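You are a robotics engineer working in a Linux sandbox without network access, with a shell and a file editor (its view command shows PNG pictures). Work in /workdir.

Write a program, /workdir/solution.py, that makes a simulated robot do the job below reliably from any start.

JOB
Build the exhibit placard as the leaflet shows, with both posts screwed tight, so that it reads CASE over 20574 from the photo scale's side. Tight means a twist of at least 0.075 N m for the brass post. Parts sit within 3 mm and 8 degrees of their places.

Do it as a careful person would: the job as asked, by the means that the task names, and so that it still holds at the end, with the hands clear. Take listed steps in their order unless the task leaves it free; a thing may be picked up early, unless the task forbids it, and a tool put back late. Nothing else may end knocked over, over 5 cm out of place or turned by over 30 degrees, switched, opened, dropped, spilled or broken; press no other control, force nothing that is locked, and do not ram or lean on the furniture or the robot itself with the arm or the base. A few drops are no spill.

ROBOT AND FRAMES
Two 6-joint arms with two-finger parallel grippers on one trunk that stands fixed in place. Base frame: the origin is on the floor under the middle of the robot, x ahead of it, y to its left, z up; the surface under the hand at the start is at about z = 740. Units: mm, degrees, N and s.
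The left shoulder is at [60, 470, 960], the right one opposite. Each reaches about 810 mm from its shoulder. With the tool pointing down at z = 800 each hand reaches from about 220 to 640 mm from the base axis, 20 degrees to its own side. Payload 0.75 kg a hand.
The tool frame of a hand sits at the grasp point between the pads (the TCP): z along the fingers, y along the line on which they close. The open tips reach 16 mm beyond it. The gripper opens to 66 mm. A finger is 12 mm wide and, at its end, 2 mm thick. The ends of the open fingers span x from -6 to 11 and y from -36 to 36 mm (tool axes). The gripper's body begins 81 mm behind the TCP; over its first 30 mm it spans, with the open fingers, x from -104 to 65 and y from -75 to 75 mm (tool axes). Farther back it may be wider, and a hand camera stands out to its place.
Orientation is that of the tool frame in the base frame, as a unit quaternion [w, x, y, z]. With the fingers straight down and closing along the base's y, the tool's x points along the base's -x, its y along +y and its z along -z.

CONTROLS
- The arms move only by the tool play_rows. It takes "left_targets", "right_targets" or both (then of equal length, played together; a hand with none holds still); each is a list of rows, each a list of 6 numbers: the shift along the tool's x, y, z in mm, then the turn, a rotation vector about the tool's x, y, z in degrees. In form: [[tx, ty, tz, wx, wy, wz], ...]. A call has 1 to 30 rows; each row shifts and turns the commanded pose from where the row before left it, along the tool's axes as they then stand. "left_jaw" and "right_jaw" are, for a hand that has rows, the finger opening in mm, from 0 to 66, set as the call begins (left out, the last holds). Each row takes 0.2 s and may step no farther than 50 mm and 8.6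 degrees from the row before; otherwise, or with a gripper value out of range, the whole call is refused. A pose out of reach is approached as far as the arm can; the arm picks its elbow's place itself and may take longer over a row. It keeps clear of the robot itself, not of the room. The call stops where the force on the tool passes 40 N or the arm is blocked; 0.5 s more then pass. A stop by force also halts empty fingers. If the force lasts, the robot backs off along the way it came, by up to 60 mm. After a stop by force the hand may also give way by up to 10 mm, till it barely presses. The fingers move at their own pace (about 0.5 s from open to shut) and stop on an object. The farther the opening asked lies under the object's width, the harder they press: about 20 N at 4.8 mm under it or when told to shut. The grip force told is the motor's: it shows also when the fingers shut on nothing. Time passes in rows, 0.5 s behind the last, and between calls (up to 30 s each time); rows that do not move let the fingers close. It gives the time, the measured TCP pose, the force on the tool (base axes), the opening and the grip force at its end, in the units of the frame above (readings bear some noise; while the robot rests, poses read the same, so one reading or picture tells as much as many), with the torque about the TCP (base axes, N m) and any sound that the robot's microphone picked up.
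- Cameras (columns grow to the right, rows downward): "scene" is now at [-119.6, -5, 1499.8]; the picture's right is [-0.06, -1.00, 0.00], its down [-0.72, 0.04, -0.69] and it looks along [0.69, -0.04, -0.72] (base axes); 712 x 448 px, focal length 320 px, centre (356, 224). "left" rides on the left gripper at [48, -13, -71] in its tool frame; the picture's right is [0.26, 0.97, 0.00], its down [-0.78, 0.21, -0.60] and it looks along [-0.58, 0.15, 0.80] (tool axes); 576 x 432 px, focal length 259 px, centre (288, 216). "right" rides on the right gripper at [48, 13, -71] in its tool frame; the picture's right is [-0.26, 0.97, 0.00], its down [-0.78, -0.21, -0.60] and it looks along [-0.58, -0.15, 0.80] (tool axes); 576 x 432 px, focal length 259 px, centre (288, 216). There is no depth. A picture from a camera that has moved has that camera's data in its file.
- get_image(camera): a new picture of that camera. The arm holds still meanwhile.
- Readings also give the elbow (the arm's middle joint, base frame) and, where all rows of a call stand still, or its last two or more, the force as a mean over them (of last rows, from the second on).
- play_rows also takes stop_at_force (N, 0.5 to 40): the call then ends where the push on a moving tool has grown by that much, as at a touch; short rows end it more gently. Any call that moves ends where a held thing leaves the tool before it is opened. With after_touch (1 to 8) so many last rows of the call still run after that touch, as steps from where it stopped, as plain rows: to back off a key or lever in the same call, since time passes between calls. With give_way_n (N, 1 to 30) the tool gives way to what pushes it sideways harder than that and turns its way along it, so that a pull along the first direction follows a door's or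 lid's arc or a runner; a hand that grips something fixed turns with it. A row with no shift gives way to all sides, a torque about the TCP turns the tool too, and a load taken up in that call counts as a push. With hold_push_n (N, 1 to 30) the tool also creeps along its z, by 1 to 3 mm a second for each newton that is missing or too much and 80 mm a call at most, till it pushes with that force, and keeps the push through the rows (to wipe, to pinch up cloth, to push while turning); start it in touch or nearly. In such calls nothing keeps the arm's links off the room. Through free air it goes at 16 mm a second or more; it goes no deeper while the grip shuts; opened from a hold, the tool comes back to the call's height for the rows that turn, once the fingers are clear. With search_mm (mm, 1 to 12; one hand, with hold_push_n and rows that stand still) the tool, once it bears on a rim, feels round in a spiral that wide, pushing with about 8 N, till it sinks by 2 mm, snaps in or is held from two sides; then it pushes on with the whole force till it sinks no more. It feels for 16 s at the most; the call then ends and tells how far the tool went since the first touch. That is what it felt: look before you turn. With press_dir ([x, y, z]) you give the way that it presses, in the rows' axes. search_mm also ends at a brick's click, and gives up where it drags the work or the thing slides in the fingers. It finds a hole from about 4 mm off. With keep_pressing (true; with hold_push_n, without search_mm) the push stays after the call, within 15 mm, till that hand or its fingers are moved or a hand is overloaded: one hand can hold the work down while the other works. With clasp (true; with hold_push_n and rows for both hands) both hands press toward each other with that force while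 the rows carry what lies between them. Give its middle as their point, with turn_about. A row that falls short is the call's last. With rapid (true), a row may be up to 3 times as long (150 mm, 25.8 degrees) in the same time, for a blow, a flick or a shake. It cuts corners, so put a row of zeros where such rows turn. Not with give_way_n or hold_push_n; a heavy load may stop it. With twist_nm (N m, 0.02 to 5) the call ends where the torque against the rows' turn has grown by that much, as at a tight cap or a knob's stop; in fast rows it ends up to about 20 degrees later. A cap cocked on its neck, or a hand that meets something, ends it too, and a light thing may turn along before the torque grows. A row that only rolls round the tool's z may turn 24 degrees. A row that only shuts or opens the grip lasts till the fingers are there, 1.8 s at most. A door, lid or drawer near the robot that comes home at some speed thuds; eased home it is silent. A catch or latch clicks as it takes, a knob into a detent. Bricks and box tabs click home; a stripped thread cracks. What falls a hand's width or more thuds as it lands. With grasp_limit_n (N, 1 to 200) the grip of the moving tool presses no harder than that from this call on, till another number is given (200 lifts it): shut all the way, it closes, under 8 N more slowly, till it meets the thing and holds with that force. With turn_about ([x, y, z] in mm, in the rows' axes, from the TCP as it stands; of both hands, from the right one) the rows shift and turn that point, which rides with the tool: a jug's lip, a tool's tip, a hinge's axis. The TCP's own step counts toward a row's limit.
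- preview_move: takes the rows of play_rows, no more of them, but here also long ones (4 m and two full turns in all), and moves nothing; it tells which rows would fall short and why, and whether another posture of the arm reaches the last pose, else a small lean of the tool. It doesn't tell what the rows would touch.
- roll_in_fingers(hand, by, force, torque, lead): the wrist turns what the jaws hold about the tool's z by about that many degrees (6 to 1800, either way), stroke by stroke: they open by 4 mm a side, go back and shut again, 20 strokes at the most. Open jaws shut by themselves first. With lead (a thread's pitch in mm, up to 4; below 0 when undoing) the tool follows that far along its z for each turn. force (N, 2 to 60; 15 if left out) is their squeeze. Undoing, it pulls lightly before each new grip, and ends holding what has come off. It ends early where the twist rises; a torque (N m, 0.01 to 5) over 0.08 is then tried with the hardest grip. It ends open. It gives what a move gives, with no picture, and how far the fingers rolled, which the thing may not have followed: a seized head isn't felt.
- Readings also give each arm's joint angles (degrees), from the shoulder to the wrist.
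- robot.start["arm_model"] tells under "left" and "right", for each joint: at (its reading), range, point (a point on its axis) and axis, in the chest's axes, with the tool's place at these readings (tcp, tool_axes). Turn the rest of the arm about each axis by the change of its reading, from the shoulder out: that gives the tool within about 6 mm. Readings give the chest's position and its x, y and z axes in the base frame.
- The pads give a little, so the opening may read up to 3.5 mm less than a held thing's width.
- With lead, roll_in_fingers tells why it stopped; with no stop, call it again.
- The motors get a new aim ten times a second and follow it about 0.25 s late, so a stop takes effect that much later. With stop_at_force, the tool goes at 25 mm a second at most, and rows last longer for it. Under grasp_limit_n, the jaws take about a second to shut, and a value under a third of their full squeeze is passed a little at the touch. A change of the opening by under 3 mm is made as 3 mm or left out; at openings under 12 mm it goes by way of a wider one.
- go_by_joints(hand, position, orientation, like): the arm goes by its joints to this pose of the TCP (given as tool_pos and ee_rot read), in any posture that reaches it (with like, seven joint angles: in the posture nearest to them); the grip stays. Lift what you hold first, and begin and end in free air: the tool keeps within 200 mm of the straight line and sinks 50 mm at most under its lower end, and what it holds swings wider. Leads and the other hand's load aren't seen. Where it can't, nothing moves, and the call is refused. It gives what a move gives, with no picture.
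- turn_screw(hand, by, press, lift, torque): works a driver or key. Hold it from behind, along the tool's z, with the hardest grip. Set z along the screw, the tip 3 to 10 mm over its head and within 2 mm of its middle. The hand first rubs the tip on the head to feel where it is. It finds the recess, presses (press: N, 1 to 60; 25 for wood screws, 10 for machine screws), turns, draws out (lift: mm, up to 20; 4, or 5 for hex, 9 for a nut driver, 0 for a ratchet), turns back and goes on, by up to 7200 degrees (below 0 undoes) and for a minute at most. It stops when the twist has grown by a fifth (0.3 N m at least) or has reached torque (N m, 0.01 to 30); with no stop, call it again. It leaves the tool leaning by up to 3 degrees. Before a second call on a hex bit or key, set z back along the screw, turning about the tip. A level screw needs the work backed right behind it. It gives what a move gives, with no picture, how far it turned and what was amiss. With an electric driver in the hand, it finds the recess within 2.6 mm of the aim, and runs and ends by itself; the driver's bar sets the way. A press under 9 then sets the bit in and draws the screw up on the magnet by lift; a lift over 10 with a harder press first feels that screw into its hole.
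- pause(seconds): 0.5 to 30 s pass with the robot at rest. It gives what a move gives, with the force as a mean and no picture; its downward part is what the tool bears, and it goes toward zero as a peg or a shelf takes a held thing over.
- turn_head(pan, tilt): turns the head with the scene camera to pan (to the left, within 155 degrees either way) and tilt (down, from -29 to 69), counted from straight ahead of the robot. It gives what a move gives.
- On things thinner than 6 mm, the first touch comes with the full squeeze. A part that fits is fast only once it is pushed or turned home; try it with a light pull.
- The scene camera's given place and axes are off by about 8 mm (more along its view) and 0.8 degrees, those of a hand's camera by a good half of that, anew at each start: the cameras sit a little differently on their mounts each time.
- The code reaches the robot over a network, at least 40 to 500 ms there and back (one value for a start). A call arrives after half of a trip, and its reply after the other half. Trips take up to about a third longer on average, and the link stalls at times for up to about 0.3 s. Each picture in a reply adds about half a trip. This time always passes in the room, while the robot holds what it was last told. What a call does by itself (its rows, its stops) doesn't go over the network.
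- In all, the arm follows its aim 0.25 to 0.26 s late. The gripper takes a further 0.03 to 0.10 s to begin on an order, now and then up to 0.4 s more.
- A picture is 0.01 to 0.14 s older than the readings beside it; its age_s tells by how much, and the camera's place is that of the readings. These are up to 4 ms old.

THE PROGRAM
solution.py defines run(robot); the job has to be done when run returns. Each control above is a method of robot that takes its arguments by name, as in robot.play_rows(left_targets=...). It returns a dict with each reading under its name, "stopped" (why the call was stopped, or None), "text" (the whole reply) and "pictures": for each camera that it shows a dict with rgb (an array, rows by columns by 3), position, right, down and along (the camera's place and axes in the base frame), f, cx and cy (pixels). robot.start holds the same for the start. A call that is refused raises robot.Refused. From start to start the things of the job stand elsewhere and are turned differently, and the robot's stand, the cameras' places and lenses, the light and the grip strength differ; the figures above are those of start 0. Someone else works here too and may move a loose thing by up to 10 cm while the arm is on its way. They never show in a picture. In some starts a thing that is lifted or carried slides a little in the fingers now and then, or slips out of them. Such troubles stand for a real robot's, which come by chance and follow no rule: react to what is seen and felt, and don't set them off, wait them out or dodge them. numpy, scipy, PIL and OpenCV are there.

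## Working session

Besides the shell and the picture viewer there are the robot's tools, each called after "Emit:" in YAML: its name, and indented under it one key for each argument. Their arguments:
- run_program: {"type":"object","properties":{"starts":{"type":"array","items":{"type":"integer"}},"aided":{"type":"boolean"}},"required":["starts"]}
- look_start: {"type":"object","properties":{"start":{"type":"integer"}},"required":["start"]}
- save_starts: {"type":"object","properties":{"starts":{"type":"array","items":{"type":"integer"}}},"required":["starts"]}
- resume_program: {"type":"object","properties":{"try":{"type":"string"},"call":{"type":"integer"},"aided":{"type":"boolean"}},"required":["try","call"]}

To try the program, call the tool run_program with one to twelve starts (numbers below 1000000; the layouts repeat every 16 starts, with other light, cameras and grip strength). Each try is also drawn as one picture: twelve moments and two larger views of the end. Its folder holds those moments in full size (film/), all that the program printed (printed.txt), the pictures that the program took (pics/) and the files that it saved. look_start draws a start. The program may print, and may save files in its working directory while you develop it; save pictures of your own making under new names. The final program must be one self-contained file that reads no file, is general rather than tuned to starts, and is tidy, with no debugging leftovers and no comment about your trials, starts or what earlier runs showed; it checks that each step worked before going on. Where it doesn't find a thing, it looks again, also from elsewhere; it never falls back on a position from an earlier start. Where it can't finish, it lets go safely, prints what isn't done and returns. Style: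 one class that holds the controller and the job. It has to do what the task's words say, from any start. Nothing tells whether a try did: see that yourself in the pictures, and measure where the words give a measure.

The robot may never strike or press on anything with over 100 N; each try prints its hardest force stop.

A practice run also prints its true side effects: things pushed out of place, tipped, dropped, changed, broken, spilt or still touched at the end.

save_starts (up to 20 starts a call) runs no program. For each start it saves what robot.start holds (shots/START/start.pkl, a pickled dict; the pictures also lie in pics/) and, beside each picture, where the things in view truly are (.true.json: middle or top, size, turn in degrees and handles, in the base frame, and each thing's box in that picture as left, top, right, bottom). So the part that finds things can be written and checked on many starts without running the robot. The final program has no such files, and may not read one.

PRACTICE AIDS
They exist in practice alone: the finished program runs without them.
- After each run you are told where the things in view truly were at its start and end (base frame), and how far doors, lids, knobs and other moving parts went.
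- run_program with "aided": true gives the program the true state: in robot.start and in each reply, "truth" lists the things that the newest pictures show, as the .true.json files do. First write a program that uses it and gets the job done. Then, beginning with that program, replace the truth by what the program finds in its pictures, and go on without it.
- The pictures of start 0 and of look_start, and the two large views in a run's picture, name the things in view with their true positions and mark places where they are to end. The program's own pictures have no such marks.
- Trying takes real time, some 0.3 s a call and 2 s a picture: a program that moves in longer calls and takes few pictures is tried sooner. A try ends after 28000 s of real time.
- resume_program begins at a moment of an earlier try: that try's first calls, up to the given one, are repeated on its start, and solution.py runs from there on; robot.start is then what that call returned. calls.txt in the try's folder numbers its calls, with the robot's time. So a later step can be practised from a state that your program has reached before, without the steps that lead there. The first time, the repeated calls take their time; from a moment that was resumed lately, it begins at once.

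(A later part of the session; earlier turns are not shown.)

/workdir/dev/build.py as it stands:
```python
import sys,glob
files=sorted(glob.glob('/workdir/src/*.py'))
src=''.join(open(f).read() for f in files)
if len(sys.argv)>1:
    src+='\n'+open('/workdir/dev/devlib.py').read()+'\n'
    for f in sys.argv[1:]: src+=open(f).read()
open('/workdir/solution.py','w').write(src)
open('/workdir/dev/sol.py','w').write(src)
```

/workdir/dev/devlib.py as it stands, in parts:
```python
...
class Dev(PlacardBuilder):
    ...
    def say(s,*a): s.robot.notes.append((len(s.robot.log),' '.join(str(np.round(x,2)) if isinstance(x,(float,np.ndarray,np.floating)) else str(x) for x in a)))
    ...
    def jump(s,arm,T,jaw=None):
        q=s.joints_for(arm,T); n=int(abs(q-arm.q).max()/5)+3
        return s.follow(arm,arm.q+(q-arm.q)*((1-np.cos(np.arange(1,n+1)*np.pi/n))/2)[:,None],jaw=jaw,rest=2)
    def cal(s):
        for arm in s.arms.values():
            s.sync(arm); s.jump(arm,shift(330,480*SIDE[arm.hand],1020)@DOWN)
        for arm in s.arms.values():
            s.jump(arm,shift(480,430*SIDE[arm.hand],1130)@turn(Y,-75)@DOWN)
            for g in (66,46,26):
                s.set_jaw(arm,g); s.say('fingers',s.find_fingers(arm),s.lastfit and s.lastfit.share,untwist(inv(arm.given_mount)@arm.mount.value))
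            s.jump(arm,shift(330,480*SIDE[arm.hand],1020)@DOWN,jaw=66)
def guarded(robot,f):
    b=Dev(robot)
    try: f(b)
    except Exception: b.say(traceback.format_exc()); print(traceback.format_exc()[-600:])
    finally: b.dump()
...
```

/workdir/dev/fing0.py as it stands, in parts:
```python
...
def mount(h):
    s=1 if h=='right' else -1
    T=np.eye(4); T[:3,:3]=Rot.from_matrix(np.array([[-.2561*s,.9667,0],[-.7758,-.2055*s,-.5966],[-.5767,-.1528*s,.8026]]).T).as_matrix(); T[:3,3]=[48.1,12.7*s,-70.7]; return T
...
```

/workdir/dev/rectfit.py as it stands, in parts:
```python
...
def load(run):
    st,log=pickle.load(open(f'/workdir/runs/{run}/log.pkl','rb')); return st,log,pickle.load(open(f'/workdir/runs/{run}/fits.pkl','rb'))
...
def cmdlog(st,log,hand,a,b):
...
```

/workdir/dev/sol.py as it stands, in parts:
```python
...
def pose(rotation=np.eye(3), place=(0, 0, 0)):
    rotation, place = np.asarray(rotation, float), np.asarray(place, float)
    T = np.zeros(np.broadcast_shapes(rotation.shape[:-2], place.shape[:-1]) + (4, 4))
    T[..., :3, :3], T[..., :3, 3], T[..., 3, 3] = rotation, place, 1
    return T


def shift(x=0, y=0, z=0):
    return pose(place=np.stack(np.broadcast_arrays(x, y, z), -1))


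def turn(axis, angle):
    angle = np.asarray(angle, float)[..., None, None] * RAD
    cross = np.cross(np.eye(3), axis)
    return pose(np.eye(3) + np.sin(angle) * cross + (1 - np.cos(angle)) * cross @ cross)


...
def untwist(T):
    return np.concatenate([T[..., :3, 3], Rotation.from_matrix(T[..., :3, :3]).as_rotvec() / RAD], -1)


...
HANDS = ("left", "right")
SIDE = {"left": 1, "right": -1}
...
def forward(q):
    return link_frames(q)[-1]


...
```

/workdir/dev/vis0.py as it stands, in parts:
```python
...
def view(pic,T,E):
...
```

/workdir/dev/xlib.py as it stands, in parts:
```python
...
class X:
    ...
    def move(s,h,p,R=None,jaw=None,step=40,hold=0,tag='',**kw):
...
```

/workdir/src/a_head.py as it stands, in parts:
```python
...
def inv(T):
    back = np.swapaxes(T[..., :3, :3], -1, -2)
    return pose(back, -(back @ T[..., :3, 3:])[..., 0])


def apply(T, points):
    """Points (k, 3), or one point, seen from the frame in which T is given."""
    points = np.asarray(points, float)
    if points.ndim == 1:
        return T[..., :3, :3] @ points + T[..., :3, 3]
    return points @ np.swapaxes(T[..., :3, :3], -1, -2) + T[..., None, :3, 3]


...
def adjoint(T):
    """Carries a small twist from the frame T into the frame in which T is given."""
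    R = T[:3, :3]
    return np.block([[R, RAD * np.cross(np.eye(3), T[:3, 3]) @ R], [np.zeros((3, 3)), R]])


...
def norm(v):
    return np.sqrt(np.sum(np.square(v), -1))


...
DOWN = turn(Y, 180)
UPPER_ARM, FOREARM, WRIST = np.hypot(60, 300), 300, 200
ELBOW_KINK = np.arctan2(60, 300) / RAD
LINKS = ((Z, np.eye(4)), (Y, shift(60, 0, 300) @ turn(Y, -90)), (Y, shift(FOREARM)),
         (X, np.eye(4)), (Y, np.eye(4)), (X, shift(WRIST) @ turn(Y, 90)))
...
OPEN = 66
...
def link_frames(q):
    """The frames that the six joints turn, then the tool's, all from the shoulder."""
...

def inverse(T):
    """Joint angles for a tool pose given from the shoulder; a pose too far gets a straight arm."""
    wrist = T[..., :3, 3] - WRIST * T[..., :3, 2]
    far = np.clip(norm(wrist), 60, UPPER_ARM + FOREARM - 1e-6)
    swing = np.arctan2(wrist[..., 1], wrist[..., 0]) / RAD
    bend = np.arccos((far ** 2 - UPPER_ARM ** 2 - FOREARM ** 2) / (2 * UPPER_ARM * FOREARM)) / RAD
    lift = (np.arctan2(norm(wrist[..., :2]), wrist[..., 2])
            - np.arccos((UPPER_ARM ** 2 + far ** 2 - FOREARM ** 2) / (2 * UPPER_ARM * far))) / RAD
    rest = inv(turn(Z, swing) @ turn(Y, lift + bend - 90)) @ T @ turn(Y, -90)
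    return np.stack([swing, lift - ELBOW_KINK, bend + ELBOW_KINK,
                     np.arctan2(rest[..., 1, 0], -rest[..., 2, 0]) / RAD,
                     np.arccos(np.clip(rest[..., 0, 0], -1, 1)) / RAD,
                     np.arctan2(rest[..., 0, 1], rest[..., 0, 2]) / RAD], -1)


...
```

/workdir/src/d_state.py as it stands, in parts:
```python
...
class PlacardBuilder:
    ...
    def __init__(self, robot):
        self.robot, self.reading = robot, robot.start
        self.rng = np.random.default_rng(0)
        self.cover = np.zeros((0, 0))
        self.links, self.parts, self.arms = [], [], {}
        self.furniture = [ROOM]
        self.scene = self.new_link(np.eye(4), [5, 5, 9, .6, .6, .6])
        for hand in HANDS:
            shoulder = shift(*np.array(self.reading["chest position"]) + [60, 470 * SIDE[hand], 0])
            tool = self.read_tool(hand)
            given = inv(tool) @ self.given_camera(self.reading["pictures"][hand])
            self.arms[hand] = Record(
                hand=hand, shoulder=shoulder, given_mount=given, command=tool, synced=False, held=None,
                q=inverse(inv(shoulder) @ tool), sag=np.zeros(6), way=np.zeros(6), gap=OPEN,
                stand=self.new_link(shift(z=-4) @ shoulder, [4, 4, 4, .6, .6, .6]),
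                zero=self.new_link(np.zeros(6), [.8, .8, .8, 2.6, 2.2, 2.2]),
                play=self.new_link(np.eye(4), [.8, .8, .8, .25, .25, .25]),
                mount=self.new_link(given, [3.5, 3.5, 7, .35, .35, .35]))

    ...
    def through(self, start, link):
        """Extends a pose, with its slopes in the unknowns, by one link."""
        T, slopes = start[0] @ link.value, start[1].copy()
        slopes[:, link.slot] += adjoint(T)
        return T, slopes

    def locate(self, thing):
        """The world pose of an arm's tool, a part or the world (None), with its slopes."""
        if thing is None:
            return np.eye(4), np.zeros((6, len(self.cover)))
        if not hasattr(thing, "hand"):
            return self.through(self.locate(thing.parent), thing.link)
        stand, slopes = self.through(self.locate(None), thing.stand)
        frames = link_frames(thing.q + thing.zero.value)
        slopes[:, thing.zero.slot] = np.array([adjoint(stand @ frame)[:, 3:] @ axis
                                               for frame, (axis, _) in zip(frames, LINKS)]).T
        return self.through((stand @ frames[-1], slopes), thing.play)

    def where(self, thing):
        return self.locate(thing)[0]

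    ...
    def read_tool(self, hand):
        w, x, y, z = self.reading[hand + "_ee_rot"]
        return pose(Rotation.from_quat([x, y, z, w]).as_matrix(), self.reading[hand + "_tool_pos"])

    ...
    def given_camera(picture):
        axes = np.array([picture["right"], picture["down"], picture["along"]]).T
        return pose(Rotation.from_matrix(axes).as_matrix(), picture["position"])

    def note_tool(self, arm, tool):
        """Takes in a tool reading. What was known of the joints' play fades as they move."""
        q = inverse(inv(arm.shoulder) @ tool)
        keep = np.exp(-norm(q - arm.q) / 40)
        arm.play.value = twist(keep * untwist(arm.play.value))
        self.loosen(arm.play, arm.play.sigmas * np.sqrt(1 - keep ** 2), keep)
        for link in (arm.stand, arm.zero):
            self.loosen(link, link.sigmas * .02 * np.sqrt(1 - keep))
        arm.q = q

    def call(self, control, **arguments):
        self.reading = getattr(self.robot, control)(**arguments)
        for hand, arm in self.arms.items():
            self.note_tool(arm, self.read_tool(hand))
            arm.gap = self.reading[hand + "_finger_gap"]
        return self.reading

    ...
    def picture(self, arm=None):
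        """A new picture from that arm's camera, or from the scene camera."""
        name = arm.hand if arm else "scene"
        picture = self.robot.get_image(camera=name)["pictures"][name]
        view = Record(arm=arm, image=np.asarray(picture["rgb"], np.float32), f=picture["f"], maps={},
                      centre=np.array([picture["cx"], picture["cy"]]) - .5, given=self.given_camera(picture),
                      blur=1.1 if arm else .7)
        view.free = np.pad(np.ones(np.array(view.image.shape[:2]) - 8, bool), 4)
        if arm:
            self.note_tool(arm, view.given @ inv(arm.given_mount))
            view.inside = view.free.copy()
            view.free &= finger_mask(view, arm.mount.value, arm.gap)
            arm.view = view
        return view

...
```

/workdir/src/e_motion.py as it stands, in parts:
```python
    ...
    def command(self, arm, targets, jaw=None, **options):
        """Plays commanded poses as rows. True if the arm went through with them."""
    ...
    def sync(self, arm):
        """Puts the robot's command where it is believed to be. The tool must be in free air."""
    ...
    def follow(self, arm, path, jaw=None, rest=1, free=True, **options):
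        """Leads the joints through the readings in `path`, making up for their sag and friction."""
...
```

View /workdir/v/a.png

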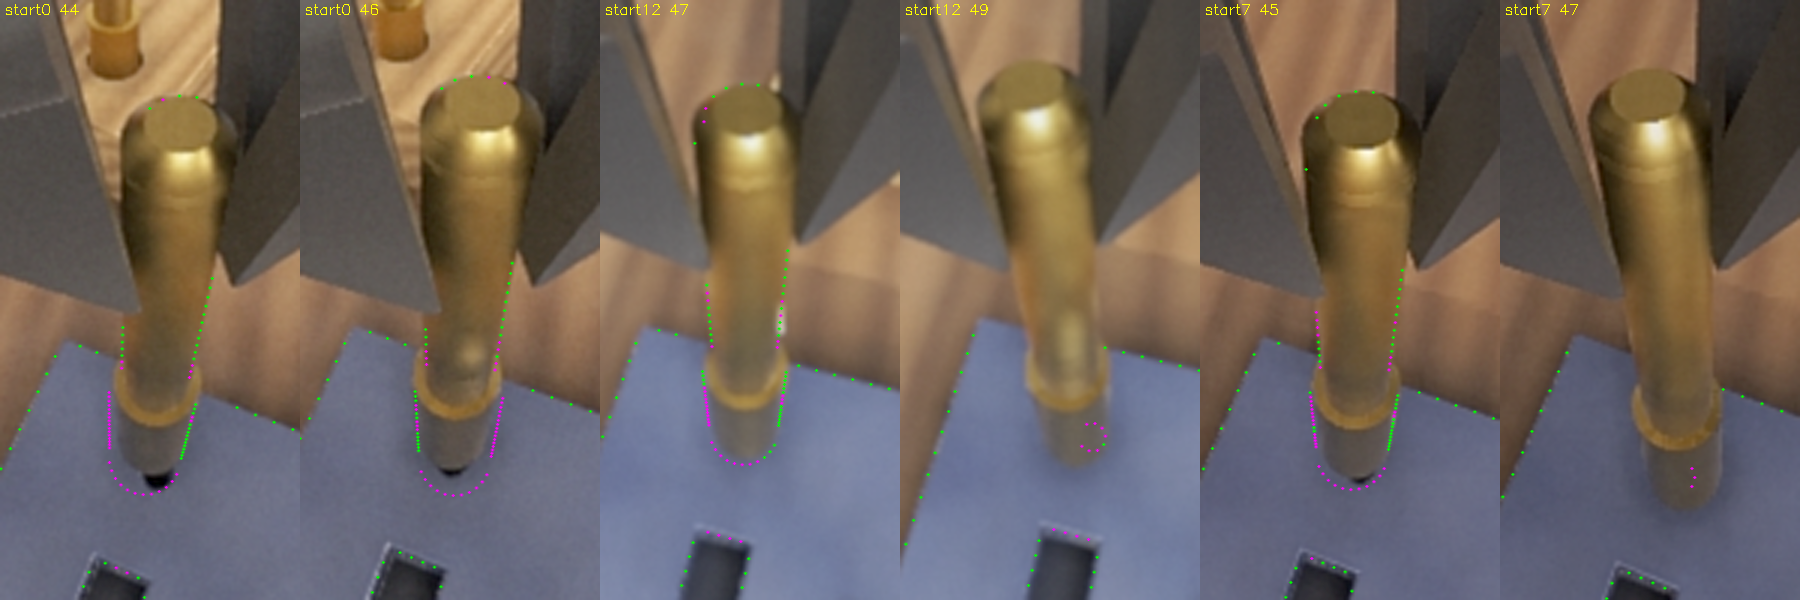

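```bash
cd /workdir; cat > dev/t3.py <<'E'
from rectfit import *
def fused(st,r,hand):
    s=-SIDE[hand]; sh=shift(60,470*SIDE[hand],960)
    q=np.array(r[hand+'_joint angles'])[[0,1,3,4,5,6]]*[s,1,1,s,1,s]
    w,x,y,z=r[hand+'_ee_rot']; T=pose(Rotation.from_quat([x,y,z,w]).as_matrix(),r[hand+'_tool_pos'])
    F=sh@forward(q); return q,np.r_[T[:3,3]-F[:3,3],untwist(pose(T[:3,:3]@F[:3,:3].T))[3:]]
for run in ('009_start0','010_start12','010_start7'):
    st,log,fits=load(run)
    E=np.array([fused(st,r,'right')[1] for n,a,r in log if 'right_tool_pos' in r]); print(run,E.mean(0),E.std(0),st['chest position'],log[20][2].get('chest position'),log[22][2].get('chest position'))
st,log,fits=load('009_start0'); last=None
for n,c,q,r in cmdlog(st,log,'right',39,75):
    q=fused(st,r,'right')[0]
    if last: print(n,'dcmd',c-last[0],'dq',q-last[1],'lag',q-c,r['right_joint angles'][2])
    last=c,q
print(log[45][2]['pictures']['right'].keys(),[log[45][2]['pictures']['right'][k] for k in('position','right','down','along')])
E
python3 dev/t3.py
```

```text
009_start0 [-0.33 -0.15  0.38 -0.01 -0.03 -0.03] [0.27 0.29 0.4  0.07 0.07 0.07] [-0.1, 0.2, 960.2] [-0.1, 0.2, 960.2] [-0.1, 0.2, 960.2]
010_start12 [-0.31 -0.26  0.33 -0.01 -0.03 -0.05] [0.31 0.26 0.35 0.05 0.08 0.06] [-0.0, 0.0, 960.0] [-0.0, 0.0, 960.0] [-0.0, 0.0, 960.0]
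010_start7 [-0.35 -0.2   0.4  -0.01 -0.03 -0.03] [0.28 0.25 0.4  0.07 0.07 0.06] [0.0, -0.1, 960.1] [0.0, -0.1, 960.1] [0.0, -0.1, 960.1]
41 dcmd [ 0.85  3.7   5.13  0.08 -8.32  0.5 ] dq [ 0.4  3.6  5.1 -0.1 -8.3  0.8] lag [-0.21  0.57 -0.19 -0.04 -0.   -0.05] 0.0
42 dcmd [ 0.05 -1.14  0.09  0.22 -0.21 -0.81] dq [ 0.   0.   0.3  0.3 -0.5 -0.6] lag [-0.26  1.71  0.02  0.04 -0.29  0.16] 0.0
43 dcmd [ 0.    1.15 -0.9  -0.01  0.7   0.7 ] dq [0.  0.  0.  0.2 0.6 0. ] lag [-0.26  0.57  0.92  0.25 -0.4  -0.54] 0.0
44 dcmd [ 0.03 -1.13 -0.17 -0.65 -0.65  0.27] dq [ 0.   0.  -0.4 -0.7 -0.1  0.3] lag [-0.29  1.69  0.69  0.2   0.16 -0.51] 0.0
45 dcmd [ 0.04  1.17  0.    0.74 -0.01  0.01] dq [ 0.   0.2  0.   0.5 -0.4  0.2] lag [-0.34  0.73  0.69 -0.04 -0.23 -0.33] 0.0
47 dcmd [0. 0. 0. 0. 0. 0.] dq [ 0.   0.  -0.1  0.   0.1  0.1] lag [-0.34  0.73  0.59 -0.04 -0.13 -0.23] 0.0
48 dcmd [-0.52 -5.74 -4.87 -0.43  9.98 -0.79] dq [ 0.  -4.1 -4.8 -0.1 10.3 -0.6] lag [ 0.18  2.37  0.66  0.29  0.18 -0.03] 0.0
50 dcmd [ 26.04   6.41 -19.45   0.39  13.11  26.63] dq [ 25.4   4.9 -20.4   0.3  13.4  25.9] lag [-0.46  0.86 -0.29  0.21  0.48 -0.77] 0.0
58 dcmd [-6.11  6.2   3.7  -0.92 -9.1  -6.24] dq [-5.5  6.   4.  -0.7 -9.6 -5.2] lag [ 0.15  0.67  0.01  0.43 -0.02  0.27] 0.0
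59 dcmd [-0.23  0.21 -0.84  0.54  0.73 -0.57] dq [-0.1  0.3 -0.1  0.2  0.9 -0.7] lag [0.28 0.76 0.75 0.09 0.15 0.14] 0.0
60 dcmd [-0.08 -0.03 -0.27 -0.61 -0.66  0.57] dq [-0.2  0.1 -0.4 -0.5 -0.5  0. ] lag [ 0.15  0.89  0.62  0.2   0.31 -0.43] 0.0
61 dcmd [ 0.5  -1.31  0.03  0.89  0.54  0.09] dq [0.  0.  0.  0.7 0.  0.3] lag [-0.34  2.2   0.6   0.01 -0.22 -0.22] 0.0
62 dcmd [ 0.09 -0.14  0.65 -0.66  0.12 -0.74] dq [ 0.1  0.   0.  -0.5  0.1 -0.2] lag [-0.33  2.34 -0.06  0.16 -0.24  0.32] 0.0
64 dcmd [-0.36  1.92  2.05  0.74 -3.07 -0.04] dq [ 0.   0.2  2.4  0.6 -3.  -0.4] lag [ 0.03  0.62  0.29  0.02 -0.17 -0.04] 0.0
65 dcmd [ 0.02  0.66 -1.12 -0.73  0.71  0.85] dq [ 0.   0.7 -0.3 -0.6  0.7  0.3] lag [ 0.02  0.66  1.11  0.15 -0.18 -0.58] 0.0
66 dcmd [ 0.44 -1.32 -0.13  0.66 -0.71  0.08] dq [ 0.   0.  -0.2  0.4 -0.6  0.4] lag [-0.42  1.98  1.04 -0.12 -0.07 -0.26] 0.0
67 dcmd [-0.43 -0.14  0.67 -0.49  0.54 -0.74] dq [ 0.   0.   0.  -0.2  0.7 -0.3] lag [0.02 2.12 0.37 0.18 0.09 0.18] 0.0
68 dcmd [-0.05 -0.16  0.19  0.46 -0.84  0.54] dq [ 0.  -0.1  0.   0.4 -0.5  0. ] lag [ 0.06  2.18  0.18  0.12  0.43 -0.37] 0.0
70 dcmd [ 0.03  1.53  0.93 -0.84 -1.18  0.16] dq [ 0.   0.2  0.5 -0.6 -1.3  0.2] lag [ 0.03  0.85 -0.25  0.36  0.31 -0.32] 0.0
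71 dcmd [-0.02  0.24  0.29  0.61  0.48 -0.61] dq [0.  0.1 0.8 0.4 0.1 0. ] lag [ 0.04  0.71  0.26  0.15 -0.08  0.28] 0.0
72 dcmd [ 0.47  0.13 -0.99 -0.7   0.05 -0.06] dq [ 0.   0.5 -0.8 -0.5  0.4 -0.2] lag [-0.43  1.08  0.45  0.34  0.27  0.15] 0.0
73 dcmd [-0.44 -1.57  0.9   0.83 -0.74 -0.06] dq [ 0.   0.  -0.1  0.3 -0.6  0. ] lag [ 0.01  2.65 -0.55 -0.18  0.41  0.21] 0.0
74 dcmd [ 0.02 -0.41  0.48 -0.5   0.45  0.62] dq [ 0.  -0.5  0.7  0.   0.   0. ] lag [-0.01  2.55 -0.32  0.32 -0.04 -0.42] 0.0
dict_keys(['position', 'right', 'down', 'along', 'f', 'cx', 'cy', 'age_s', 'rgb']) [array([ 463.7, -277.9,  936.1]), array([ 0.95,  0.31, -0.01]), array([ 0.25, -0.74,  0.63]), array([ 0.19, -0.6 , -0.78])]
```

```bash
cd /workdir; cat > dev/t3.py <<'E'
from rectfit import *
from scipy.optimize import least_squares
D=[]
for run in ('005_start0','005_start3','005_start6','005_start12','010_start12'):
    st,log=pickle.load(open(f'runs/{run}/log.pkl','rb'))
    for n,a,r in log:
        if 'right_tool_pos' in r:
            for h in HANDS:
                if h+'_targets' in a:
                    s=-SIDE[h]; w,x,y,z=r[h+'_ee_rot']
                    D.append((np.array(r[h+'_joint angles'])[[0,1,3,4,5,6]]*[s,1,1,s,1,s],pose(Rotation.from_quat([x,y,z,w]).as_matrix(),np.array(r[h+'_tool_pos'])-[60,470*SIDE[h],960])))
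Q=np.array([d[0] for d in D]); T=np.array([d[1] for d in D])
def f(x,q): return shift(*x[:3])@turn(Z,q[:,0])@turn(Y,q[:,1])@shift(60+x[3],0,300+x[4])@turn(Y,q[:,2]-90)@shift(300+x[5])@turn(X,q[:,3])@turn(Y,q[:,4])@turn(X,q[:,5])@shift(200+x[6])@turn(Y,90)
o=least_squares(lambda x:(f(x,Q)-T)[:,:3,3].ravel(),np.zeros(7)); print(o.x,o.fun.reshape(-1,3).std(0),len(Q))
print(st['arm_model']['right'])
st,log=pickle.load(open('runs/007_start3/log.pkl','rb'))
rows=[(r['tag'],r['qc'],np.array(r['left_joint angles'])[[0,1,3,4,5,6]]) for n,a,r in log if 'tag' in r]
for t,c,q in rows[:30:1]: print(t,c-rows[0][1],'lag',q-c)
E
python3 dev/t3.py | cut -c1-900
```

```text
[ 0.02  0.01  0.02 -0.45  0.01  0.01 -0.26] [0.24 0.23 0.31] 474
{'at': [61.49, 23.64, 0.0, 54.64, 0.02, 103.07, 61.08], 'range': [[-175.0, 175.0], [-104.0, 70.0], [0.0, 0.0], [2.0, 178.0], [-175.0, 175.0], [-105.0, 126.0], [-175.0, 175.0]], 'point': [[60.0, -470.0, -48.1], [60.0, -470.0, 0.0], [60.0, -470.0, 0.0], [143.5, -316.4, 251.0], [236.9, -144.3, 291.6], [283.7, -58.2, 311.9], [282.5, -60.4, 207.2]], 'axis': [[0.0, 0.0, 1.0], [-0.8787, 0.4773, 0.0], [0.0, 0.0, 0.0], [-0.8787, 0.4773, 0.0], [0.4674, 0.8604, 0.2031], [-0.8787, 0.4773, 0.0003], [-0.0115, -0.0205, -0.9997]], 'slides': [False, False, False, False, False, False, False], 'tcp': [281.5, -62.3, 112.2], 'tool_axes': [[-0.9999, -0.0063, 0.0109], [-0.0065, 0.9998, -0.0204], [-0.0107, -0.0205, -0.9997]]}
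tri [0. 0. 0. 0. 0. 0.] lag [ 0.18  0.77  0.08 -0.16  0.21  0.04]
tri [0.12 0.19 0.19 0.25 0.25 0.25] lag [ 0.06  0.58  0.1  -0.31 -0.04 -0.11]
tri [0.25 0.38 0.38 0.5  0.5  0.5 ] lag [-0.07  0.69  0.11 -0.26  0.11 -0.16]
tri [0.38 0.56 0.56 0.75 0.75 0.75] lag [-0.19  0.5   0.22 -0.51 -0.14 -0.11]
tri [0.5  0.75 0.75 1.   1.   1.  ] lag [-0.22  0.72  0.13 -0.46  0.21 -0.26]
tri [0.62 0.94 0.94 1.25 1.25 1.25] lag [-0.14  0.63 -0.05 -0.61  0.06  0.09]
tri [0.75 1.12 1.12 1.5  1.5  1.5 ] lag [-0.27  0.64 -0.14 -0.46  0.11 -0.16]
tri [0.88 1.31 1.31 1.75 1.75 1.75] lag [-0.19  0.55  0.47 -0.51 -0.14 -0.31]
tri [1.  1.5 1.5 2.  2.  2. ] lag [-0.32  0.47  0.38 -0.26 -0.29 -0.16]
tri [0.88 1.31 1.31 1.75 1.75 1.75] lag [ 0.01  0.75  0.57 -0.21  0.06  0.19]
tri [0.75 1.12 1.12 1.5  1.5  1.5 ] lag [ 0.13  0.94  0.76  0.14 -0.09  0.14]
tri [0.62 0.94 0.94 1.25 1.25 1.25] lag [ 0.16  1.13  0.95  0.09 -0.04  0.19]
tri [0.5  0.75 0.75 1.   1.   1.  ] lag [ 0.28  1.32  0.83 -0.26  0.01  0.44]
tri [0.38 0.56 0.56 0.75 0.75 0.75] lag [ 0.41  1.5   0.92 -0.21 -0.04  0.59]
tri [0.25 0.38 0.38 0.5  0.5  0.5 ] lag [ 0.23  1.59  0.61 -0.06  0.21  0.54]
tri [0.12 0.19 0.19 0.25 0.25 0.25] lag [ 0.26  1.78  0.7   0.09  0.16 -0.01]
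tri [0. 0. 0. 0. 0. 0.] lag [ 0.28  1.97  0.78  0.04 -0.09  0.14]
tri [-0.12 -0.19 -0.19 -0.25 -0.25 -0.25] lag [ 0.31  2.15  0.77 -0.11  0.16  0.39]
tri [-0.25 -0.38 -0.38 -0.5  -0.5  -0.5 ] lag [ 0.43  2.24  0.56 -0.26  0.31  0.64]
tri [-0.38 -0.56 -0.56 -0.75 -0.75 -0.75] lag [ 0.26  2.23  0.75 -0.21  0.16  0.59]
tri [-0.5  -0.75 -0.75 -1.   -1.   -1.  ] lag [ 0.28  2.22  0.83 -0.16 -0.09  0.54]
tri [-0.62 -0.94 -0.94 -1.25 -1.25 -1.25] lag [ 0.41  2.2   0.62 -0.21 -0.24 -0.01]
tri [-0.75 -1.12 -1.12 -1.5  -1.5  -1.5 ] lag [ 0.43  2.29  0.71 -0.36  0.21  0.24]
tri [-0.88 -1.31 -1.31 -1.75 -1.75 -1.75] lag [ 0.16  2.28  0.8   0.09  0.26 -0.01]
tri [-1.  -1.5 -1.5 -2.  -2.  -2. ] lag [ 0.28  2.37  0.58 -0.26  0.41  0.24]
tri [-0.88 -1.31 -1.31 -1.75 -1.75 -1.75] lag [ 0.16  2.18  0.4  -0.11 -0.04 -0.01]
tri [-0.75 -1.12 -1.12 -1.5  -1.5  -1.5 ] lag [ 0.03  1.89  0.31 -0.36 -0.19  0.24]
tri [-0.62 -0.94 -0.94 -1.25 -1.25 -1.25] lag [-0.09  1.7   0.12 -0.41 -0.04 -0.11]
tri [-0.5  -0.75 -0.75 -1.   -1.   -1.  ] lag [-0.22  1.52 -0.07 -0.46  0.41 -0.26]
tri [-0.38 -0.56 -0.56 -0.75 -0.75 -0.75] lag [-0.14  1.33 -0.25 -0.61  0.16 -0.01]
```

```bash
cd /workdir; python3 - <<'E'
s=open('src/a_head.py').read()
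s=s.replace("np.hypot(60, 300), 300, 200","np.hypot(59.55, 300), 300, 199.74").replace("np.arctan2(60, 300)","np.arctan2(59.55, 300)").replace("shift(60, 0, 300)","shift(59.55, 0, 300)")
s=s.replace('''def inverse(T):''','''def joint_slopes(q):
    """The twist of the tool, in its own frame, for a degree of each joint."""
    frames = link_frames(q)
    return np.array([adjoint(inv(frames[-1]) @ frame)[:, 3:] @ axis for frame, (axis, _) in zip(frames, LINKS)]).T


def inverse(T):''')
open('src/a_head.py','w').write(s)
s=open('src/d_state.py').read()
a=s.index("            shoulder = shift("); b=s.index("                stand=self.new_link")
s=s[:a]+'''            shoulder = shift(*np.round(self.reading["chest position"]) + [60, 470 * SIDE[hand], 0])
            tool = self.read_tool(hand)
            given = inv(tool) @ self.given_camera(self.reading["pictures"][hand])
            self.arms[hand] = Record(
                hand=hand, shoulder=shoulder, command=tool, synced=False, held=None,
                q=inverse(inv(shoulder) @ tool), sag=np.zeros(6), way=np.zeros(6), gap=OPEN,
'''+s[b:]
s=s.replace("[3.5, 3.5, 7, .35, .35, .35]","[3.5, 3.5, 7, .45, .45, .45]")
a=s.index("        frames = link_frames(thing.q"); b=s.index("    def where(")
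s=s[:a]+'''        q = thing.q + thing.zero.value
        tool = stand @ forward(q)
        slopes[:, thing.zero.slot] = adjoint(tool) @ joint_slopes(q)
        return self.through((tool, slopes), thing.play)

'''+s[b:]
a=s.index("    def note_tool("); b=s.index("        keep = np.exp(")
s=s[:a]+'''    def read_joints(self, arm):
        """The joint angles that fit both the rounded joint readings and the tool reading."""
        flip = -SIDE[arm.hand]
        q = np.delete(self.reading[arm.hand + "_joint angles"], 2) * [flip, 1, 1, flip, 1, flip]
        slopes, miss = joint_slopes(q), untwist(inv(arm.shoulder @ forward(q)) @ self.read_tool(arm.hand))
        return q + np.linalg.solve(slopes.T @ slopes + 2.5 * np.eye(6), slopes.T @ miss)

    def note_joints(self, arm):
        """Takes in the readings. What was known of the joints' play fades as they move."""
        q = self.read_joints(arm)
'''+s[b:]
s=s.replace("self.note_tool(arm, self.read_tool(hand))","self.note_joints(arm)").replace("            self.note_tool(arm, view.given @ inv(arm.given_mount))\n","")
open('src/d_state.py','w').write(s)
s=open('dev/devlib.py').read()
s=s.replace(",untwist(inv(arm.given_mount)@arm.mount.value))",")")
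open('dev/devlib.py','w').write(s)
E
cat > dev/e6.py <<'E'
def exp(b):
    R=b.arms['right']; L=b.arms['left']; b.sync(R); b.sync(L); b.jump(L,shift(330,480,1020)@DOWN)
    tip=np.array([3,0,60.]); rng=np.random.default_rng(0); out=[]
    def cmd(qs): b.command(R,[R.shoulder@forward(q) for q in qs])
    P=lambda q:apply(forward(q),tip)
    for T in (shift(440,-160,900)@turn(Z,-60)@DOWN,shift(480,-30,880)@turn(X,25)@turn(Z,-90)@DOWN):
        b.jump(R,T); q0=R.q.copy(); b.say('q',q0)
        for mode in ('uni','uni2','dith','dith2','plain'):
            sag=R.sag.copy()+0; ms=[]
            for trial in range(3):
                q=q0+rng.uniform(-.6,.6,6); c=q-sag; row=[]
                for it in range(5):
                    if mode=='uni': d=np.array([1,-2.5,-1.5,1.5,1.5,1.5]); cmd([c+d,c+d,c+d*.5,c+d*.15,c,c,c])
                    if mode=='uni2': d=np.array([1.3,-3,-2,2,2,2]); cmd([c+d,c+d,c+d*.66,c+d*.33,c,c,c])
                    if mode=='dith': a=np.array([.7,1.6,1.1,.9,.9,1]); cmd([c+a*(1-i/10)*(-1)**i for i in range(10)]+[c,c])
                    if mode=='dith2': a=np.array([.6,0,1.,.7,.7,.8]); u=np.array([0,-2.5,0,0,0,0]); cmd([c+u+a*(1-i/8)*(-1)**i for i in range(8)]+[c+u*.6,c+u*.2,c,c])
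                    if mode=='plain': b.follow(R,[q],rest=2)
                    e=R.q-q; c=c-e*(1 if it==0 else .6); row.append(np.r_[P(R.q)-P(q),e])
                ms.append(row)
                if mode!='plain': sag=q-c; R.sag=R.q-c; R.way=np.zeros(6)
            ms=np.array(ms)[:,2:].reshape(-1,9); b.say(mode,'rms',np.sqrt((ms**2).mean(0)),'lat',np.sort(norm(ms[:,:2])).round(1))
def run(robot): guarded(robot,exp)
E
python3 dev/build.py dev/e6.py
```

```text
(no output)
```

Emit:
run_program:
  starts: [12,13]

```text
start 12: the program ran to its end; ended at 370 s after 155 calls; force stops 0; side effects: none; picture: runs/011_start12/film.png
truly, at the start (base frame, mm): placard base middle [438.0, -40.0, 754.0], turned -89.0 degrees; number tile middle [584.0, 238.0, 765.0], turned -61.0 degrees; number tile middle [432.0, 467.0, 765.0], turned -14.0 degrees; number tile middle [334.0, 225.0, 765.0], turned -41.0 degrees; number tile middle [279.0, 98.0, 765.0], turned -164.0 degrees; number tile middle [327.0, 310.0, 765.0], turned 175.0 degrees; letter tile middle [530.0, 395.0, 765.0], turned -72.0 degrees; letter tile middle [274.0, 285.0, 765.0], turned -80.0 degrees; letter tile middle [327.0, 350.0, 765.0], turned -16.0 degrees; letter tile middle [449.0, 417.0, 765.0], turned -157.0 degrees; letter rail middle [341.0, -33.0, 749.0], turned -89.0 degrees; title bar middle [559.0, -68.0, 758.0], turned -82.0 degrees; photo scale middle [323.0, -327.0, 748.0], turned -65.0 degrees; brass post middle [454.0, -302.0, 812.0], turned -91.0 degrees; brass post middle [453.0, -362.0, 812.0], turned -91.0 degrees; tile block middle [450.0, 265.0, 748.0], turned -90.0 degrees
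truly, at the end (base frame, mm): placard base middle [438.0, -40.0, 754.0], turned -89.0 degrees; number tile middle [584.0, 238.0, 765.0], turned -61.0 degrees; number tile middle [432.0, 467.0, 765.0], turned -14.0 degrees; number tile middle [334.0, 225.0, 765.0], turned -41.0 degrees; number tile middle [279.0, 98.0, 765.0], turned -164.0 degrees; number tile middle [327.0, 310.0, 765.0], turned 175.0 degrees; letter tile middle [530.0, 395.0, 765.0], turned -72.0 degrees; letter tile middle [274.0, 285.0, 765.0], turned -80.0 degrees; letter tile middle [327.0, 350.0, 765.0], turned -16.0 degrees; letter tile middle [449.0, 417.0, 765.0], turned -157.0 degrees; letter rail middle [341.0, -33.0, 749.0], turned -89.0 degrees; title bar middle [559.0, -68.0, 758.0], turned -82.0 degrees; photo scale middle [323.0, -327.0, 748.0], turned -65.0 degrees; brass post middle [454.0, -302.0, 812.0], turned -91.0 degrees; brass post middle [453.0, -362.0, 812.0], turned -91.0 degrees; leaflet middle [779.0, -47.0, 873.0], turned -102.0 degrees

start 13: the program ran to its end; ended at 348 s after 155 calls; force stops 0; side effects: none; picture: runs/011_start13/film.png
truly, at the start (base frame, mm): placard base middle [432.0, -36.0, 754.0], turned -87.0 degrees; number tile middle [493.0, 415.0, 765.0], turned -131.0 degrees; number tile middle [279.0, -41.0, 765.0], turned -93.0 degrees; number tile middle [587.0, 154.0, 765.0], turned -148.0 degrees; number tile middle [657.0, 250.0, 765.0], turned 18.0 degrees; number tile middle [331.0, 354.0, 765.0], turned -5.0 degrees; letter tile middle [639.0, 368.0, 765.0], turned 82.0 degrees; letter tile middle [286.0, 196.0, 765.0], turned 114.0 degrees; letter tile middle [285.0, 272.0, 765.0], turned -59.0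 degrees; letter tile middle [645.0, 178.0, 765.0], turned -118.0 degrees; letter rail middle [340.0, -30.0, 749.0], turned -90.0 degrees; title bar middle [585.0, -59.0, 758.0], turned -94.0 degrees; photo scale middle [328.0, -306.0, 748.0], turned -126.0 degrees; brass post middle [557.0, -271.0, 812.0], turned -98.0 degrees; brass post middle [549.0, -330.0, 812.0], turned -98.0 degrees; tile block middle [450.0, 265.0, 748.0], turned -90.0 degrees
truly, at the end (base frame, mm): placard base middle [432.0, -36.0, 754.0], turned -87.0 degrees; number tile middle [493.0, 415.0, 765.0], turned -131.0 degrees; number tile middle [279.0, -41.0, 765.0], turned -93.0 degrees; number tile middle [587.0, 154.0, 765.0], turned -148.0 degrees; number tile middle [657.0, 250.0, 765.0], turned 18.0 degrees; number tile middle [331.0, 354.0, 765.0], turned -5.0 degrees; letter tile middle [639.0, 368.0, 765.0], turned 82.0 degrees; letter tile middle [286.0, 196.0, 765.0], turned 114.0 degrees; letter tile middle [285.0, 272.0, 765.0], turned -59.0 degrees; letter tile middle [645.0, 178.0, 765.0], turned -118.0 degrees; letter rail middle [340.0, -30.0, 749.0], turned -90.0 degrees; title bar middle [585.0, -59.0, 758.0], turned -94.0 degrees; photo scale middle [328.0, -306.0, 748.0], turned -126.0 degrees; brass post middle [557.0, -271.0, 812.0], turned -98.0 degrees; brass post middle [549.0, -330.0, 812.0], turned -98.0 degrees; post block middle [555.0, -302.0, 758.0], turned -98.0 degrees
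```

```bash
cd /workdir; cat runs/011_*/notes.txt
```

```text
4 q [39.24 31.15 76.2  -0.19 73.78 99.2 ]
19 uni rms [0.53 0.69 0.66 0.08 0.1  0.13 0.1  0.17 0.12] lat [0.2 0.4 0.5 0.8 0.8 0.9 0.9 1.1 1.5]
34 uni2 rms [0.48 0.81 0.52 0.1  0.09 0.14 0.17 0.15 0.2 ] lat [0.2 0.3 0.5 0.8 0.9 0.9 0.9 0.9 2. ]
49 dith rms [0.59 0.56 0.76 0.07 0.07 0.15 0.08 0.2  0.09] lat [0.4 0.5 0.5 0.7 0.8 0.9 0.9 1.  1.2]
64 dith2 rms [1.09 1.25 1.33 0.05 0.15 0.15 0.06 0.27 0.09] lat [0.  0.7 1.1 1.3 1.6 1.8 1.9 1.9 2.8]
79 plain rms [1.1  0.82 0.81 0.05 0.09 0.17 0.11 0.28 0.17] lat [0.7 0.7 1.  1.2 1.3 1.4 1.6 1.8 2.1]
80 q [ 40.17  46.08  55.92  21.1   63.23 123.3 ]
95 uni rms [1.19 1.29 2.08 0.07 0.13 0.34 0.11 0.25 0.19] lat [0.2 0.4 0.5 0.8 1.  2.  2.3 2.8 3. ]
110 uni2 rms [0.25 0.85 0.76 0.08 0.16 0.31 0.21 0.29 0.24] lat [0.3 0.3 0.4 0.4 0.5 0.6 0.8 1.  2. ]
125 dith rms [1.16 0.66 1.77 0.06 0.17 0.24 0.16 0.31 0.14] lat [0.3 0.6 1.  1.1 1.2 1.5 1.5 1.7 2.1]
140 dith2 rms [1.16 0.81 1.82 0.03 0.17 0.19 0.09 0.28 0.08] lat [0.4 1.1 1.2 1.3 1.4 1.6 1.7 1.7 1.8]
155 plain rms [0.59 0.43 1.19 0.04 0.11 0.21 0.14 0.16 0.17] lat [0.2 0.2 0.4 0.5 0.5 0.6 0.6 0.9 1.6]
155 cpu 1.06 clock 369.7
4 q [39.32 30.97 76.93 -0.   73.43 98.9 ]
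19 uni rms [1.3  1.   1.45 0.11 0.23 0.26 0.12 0.28 0.15] lat [0.4 0.4 0.5 0.9 1.3 1.5 2.  2.6 2.9]
34 uni2 rms [1.16 0.98 1.07 0.12 0.17 0.27 0.08 0.24 0.1 ] lat [0.3 0.8 1.2 1.5 1.5 1.6 1.8 1.9 2.2]
49 dith rms [1.45 1.35 2.94 0.15 0.22 0.39 0.09 0.32 0.15] lat [0.4 0.5 0.8 1.2 1.4 1.8 3.  3.  3.1]
64 dith2 rms [1.52 0.98 1.88 0.11 0.16 0.3  0.06 0.18 0.11] lat [1.1 1.5 1.5 1.5 1.7 1.7 1.8 1.8 3. ]
79 plain rms [1.03 0.58 0.93 0.06 0.11 0.13 0.09 0.13 0.09] lat [0.1 0.8 0.9 0.9 1.  1.1 1.2 1.3 2.2]
80 q [ 39.93  45.88  55.99  20.88  63.   123.  ]
95 uni rms [1.71 1.78 2.2  0.13 0.33 0.65 0.15 0.31 0.21] lat [1.1 1.6 1.6 1.9 2.1 2.4 2.9 3.2 3.9]
110 uni2 rms [1.03 1.06 1.58 0.13 0.42 0.66 0.22 0.46 0.27] lat [0.5 0.6 0.6 1.6 1.6 1.7 1.8 1.8 2.1]
125 dith rms [1.46 1.33 1.59 0.13 0.22 0.42 0.12 0.38 0.18] lat [0.4 0.8 1.3 1.3 1.6 1.6 2.6 3.  3.1]
140 dith2 rms [1.35 0.72 2.27 0.1  0.28 0.41 0.12 0.34 0.14] lat [0.2 0.6 1.1 1.3 1.4 1.5 1.6 2.3 2.3]
155 plain rms [0.82 0.85 0.9  0.07 0.15 0.31 0.1  0.21 0.17] lat [0.3 0.8 0.8 0.9 1.  1.1 1.2 1.2 2.3]
155 cpu 1.05 clock 348.1
```

```bash
cd /workdir; cat > dev/e6.py <<'E'
def exp(b):
    R=b.arms['right']; L=b.arms['left']; b.sync(R); b.sync(L); b.jump(L,shift(330,480,1020)@DOWN)
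    tip=np.array([3,0,60.]); rng=np.random.default_rng(0); out=[]
    def cmd(qs,**k): b.command(R,[R.shoulder@forward(q) for q in qs],**k)
    def goto(q): R.command=R.shoulder@forward(q); R.synced=False; b.sync(R)
    P=lambda q:apply(forward(q),tip)
    T=shift(460,-130,900)@turn(Z,-60)@DOWN
    b.jump(R,T); q0=R.q.copy(); b.say('q',q0); c=q0-R.sag; d=np.array([1.3,-3,-2,2,2,2])
    for mode in ('same','rest8','split','slow','stop','goto','gotovar','samevar','still'):
        ms=[]; t=b.reading['clock']
        for it in range(8):
            v=rng.uniform(-.3,.3,6)*('var' in mode); e=c+v
            if mode in('same','samevar'): cmd([e+d,e+d,e+d*.66,e+d*.33,e,e,e])
            if mode=='rest8': cmd([c+d,c+d,c+d*.66,c+d*.33]+[c]*9)
            if mode=='split': cmd([c+d]*2); cmd([c+d*.66,c+d*.33,c,c,c])
            if mode=='slow': cmd([c+d]*2+[c+d*k for k in np.linspace(.9,0,12)]+[c])
            if mode=='stop': cmd([c+d]*2); cmd([c+d*.5,c],stop_at_force=35)
            if mode.startswith('goto'): goto(e+d); goto(e)
            if mode=='still': cmd([c]*2)
            ms.append(np.r_[P(R.q)-P(q0+v),R.q-q0-v])
        ms=np.array(ms); b.say(mode,'mean',ms.mean(0),'std',ms.std(0),'t',(b.reading['clock']-t)/8)
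def run(robot): guarded(robot,exp)
E
python3 dev/build.py dev/e6.py
```

```text
(no output)
```

Emit:
run_program:
  starts: [13]

```text
start 13: the program ran to its end; ended at 174 s after 108 calls; force stops 0; side effects: none; picture: runs/012_start13/film.png
truly, at the start (base frame, mm): placard base middle [432.0, -36.0, 754.0], turned -87.0 degrees; number tile middle [493.0, 415.0, 765.0], turned -131.0 degrees; number tile middle [279.0, -41.0, 765.0], turned -93.0 degrees; number tile middle [587.0, 154.0, 765.0], turned -148.0 degrees; number tile middle [657.0, 250.0, 765.0], turned 18.0 degrees; number tile middle [331.0, 354.0, 765.0], turned -5.0 degrees; letter tile middle [639.0, 368.0, 765.0], turned 82.0 degrees; letter tile middle [286.0, 196.0, 765.0], turned 114.0 degrees; letter tile middle [285.0, 272.0, 765.0], turned -59.0 degrees; letter tile middle [645.0, 178.0, 765.0], turned -118.0 degrees; letter rail middle [340.0, -30.0, 749.0], turned -90.0 degrees; title bar middle [585.0, -59.0, 758.0], turned -94.0 degrees; photo scale middle [328.0, -306.0, 748.0], turned -126.0 degrees; brass post middle [557.0, -271.0, 812.0], turned -98.0 degrees; brass post middle [549.0, -330.0, 812.0], turned -98.0 degrees; tile block middle [450.0, 265.0, 748.0], turned -90.0 degrees
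truly, at the end (base frame, mm): placard base middle [432.0, -36.0, 754.0], turned -87.0 degrees; number tile middle [493.0, 415.0, 765.0], turned -131.0 degrees; number tile middle [279.0, -41.0, 765.0], turned -93.0 degrees; number tile middle [587.0, 154.0, 765.0], turned -148.0 degrees; number tile middle [657.0, 250.0, 765.0], turned 18.0 degrees; number tile middle [331.0, 354.0, 765.0], turned -5.0 degrees; letter tile middle [639.0, 368.0, 765.0], turned 82.0 degrees; letter tile middle [286.0, 196.0, 765.0], turned 114.0 degrees; letter tile middle [285.0, 272.0, 765.0], turned -59.0 degrees; letter tile middle [645.0, 178.0, 765.0], turned -118.0 degrees; letter rail middle [340.0, -30.0, 749.0], turned -90.0 degrees; title bar middle [585.0, -59.0, 758.0], turned -94.0 degrees; photo scale middle [328.0, -306.0, 748.0], turned -126.0 degrees; brass post middle [557.0, -271.0, 812.0], turned -98.0 degrees; brass post middle [549.0, -330.0, 812.0], turned -98.0 degrees; post block middle [555.0, -302.0, 758.0], turned -98.0 degrees
```

```bash
cd /workdir; cat runs/012_*/notes.txt
```

```text
4 q [ 40.51  38.53  63.9   -0.    78.24 100.1 ]
12 same mean [ 0.14  1.74  8.35  0.07 -0.95  0.06  0.14  0.1   0.48] std [0.84 1.48 1.65 0.15 0.29 0.43 0.1  0.2  0.16] t 1.98
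20 rest8 mean [ 1.2   1.69  8.78  0.01 -0.85 -0.19  0.1   0.19  0.43] std [0.76 0.82 1.04 0.05 0.22 0.42 0.05 0.26 0.15] t 3.18
36 split mean [ 1.75  1.49  9.98 -0.09 -0.83 -0.47  0.19  0.46  0.37] std [1.08 1.4  0.73 0.11 0.32 0.66 0.07 0.35 0.13] t 2.56
44 slow mean [ 0.94  1.43  7.91 -0.04 -0.95  0.16  0.2  -0.11  0.45] std [0.77 0.92 0.87 0.11 0.13 0.26 0.13 0.22 0.16] t 3.57
60 stop mean [ 0.94 -0.12  7.29 -0.1  -1.21  0.73  0.05 -0.48  0.36] std [1.22 1.03 1.32 0.13 0.29 0.55 0.09 0.36 0.28] t 3.26
76 goto mean [ 0.87  2.81 10.15  0.1  -0.85 -0.46  0.16  0.43  0.61] std [0.15 0.23 0.23 0.04 0.16 0.29 0.07 0.29 0.12] t 1.65
92 gotovar mean [ 0.83  2.84 10.17  0.11 -0.85 -0.47  0.14  0.43  0.54] std [0.27 0.27 0.22 0.04 0.08 0.15 0.1  0.14 0.13] t 1.68
100 samevar mean [ 0.17  2.73  9.07  0.17 -0.82 -0.3   0.08  0.34  0.61] std [1.17 1.08 1.63 0.11 0.18 0.34 0.08 0.16 0.13] t 1.97
108 still mean [ 1.32  0.41 10.46  0.03 -1.06 -0.14 -0.17  0.39  0.13] std [0.17 0.26 0.57 0.01 0.03 0.05 0.01 0.02 0.  ] t 0.96
108 cpu 0.71 clock 174.3
```

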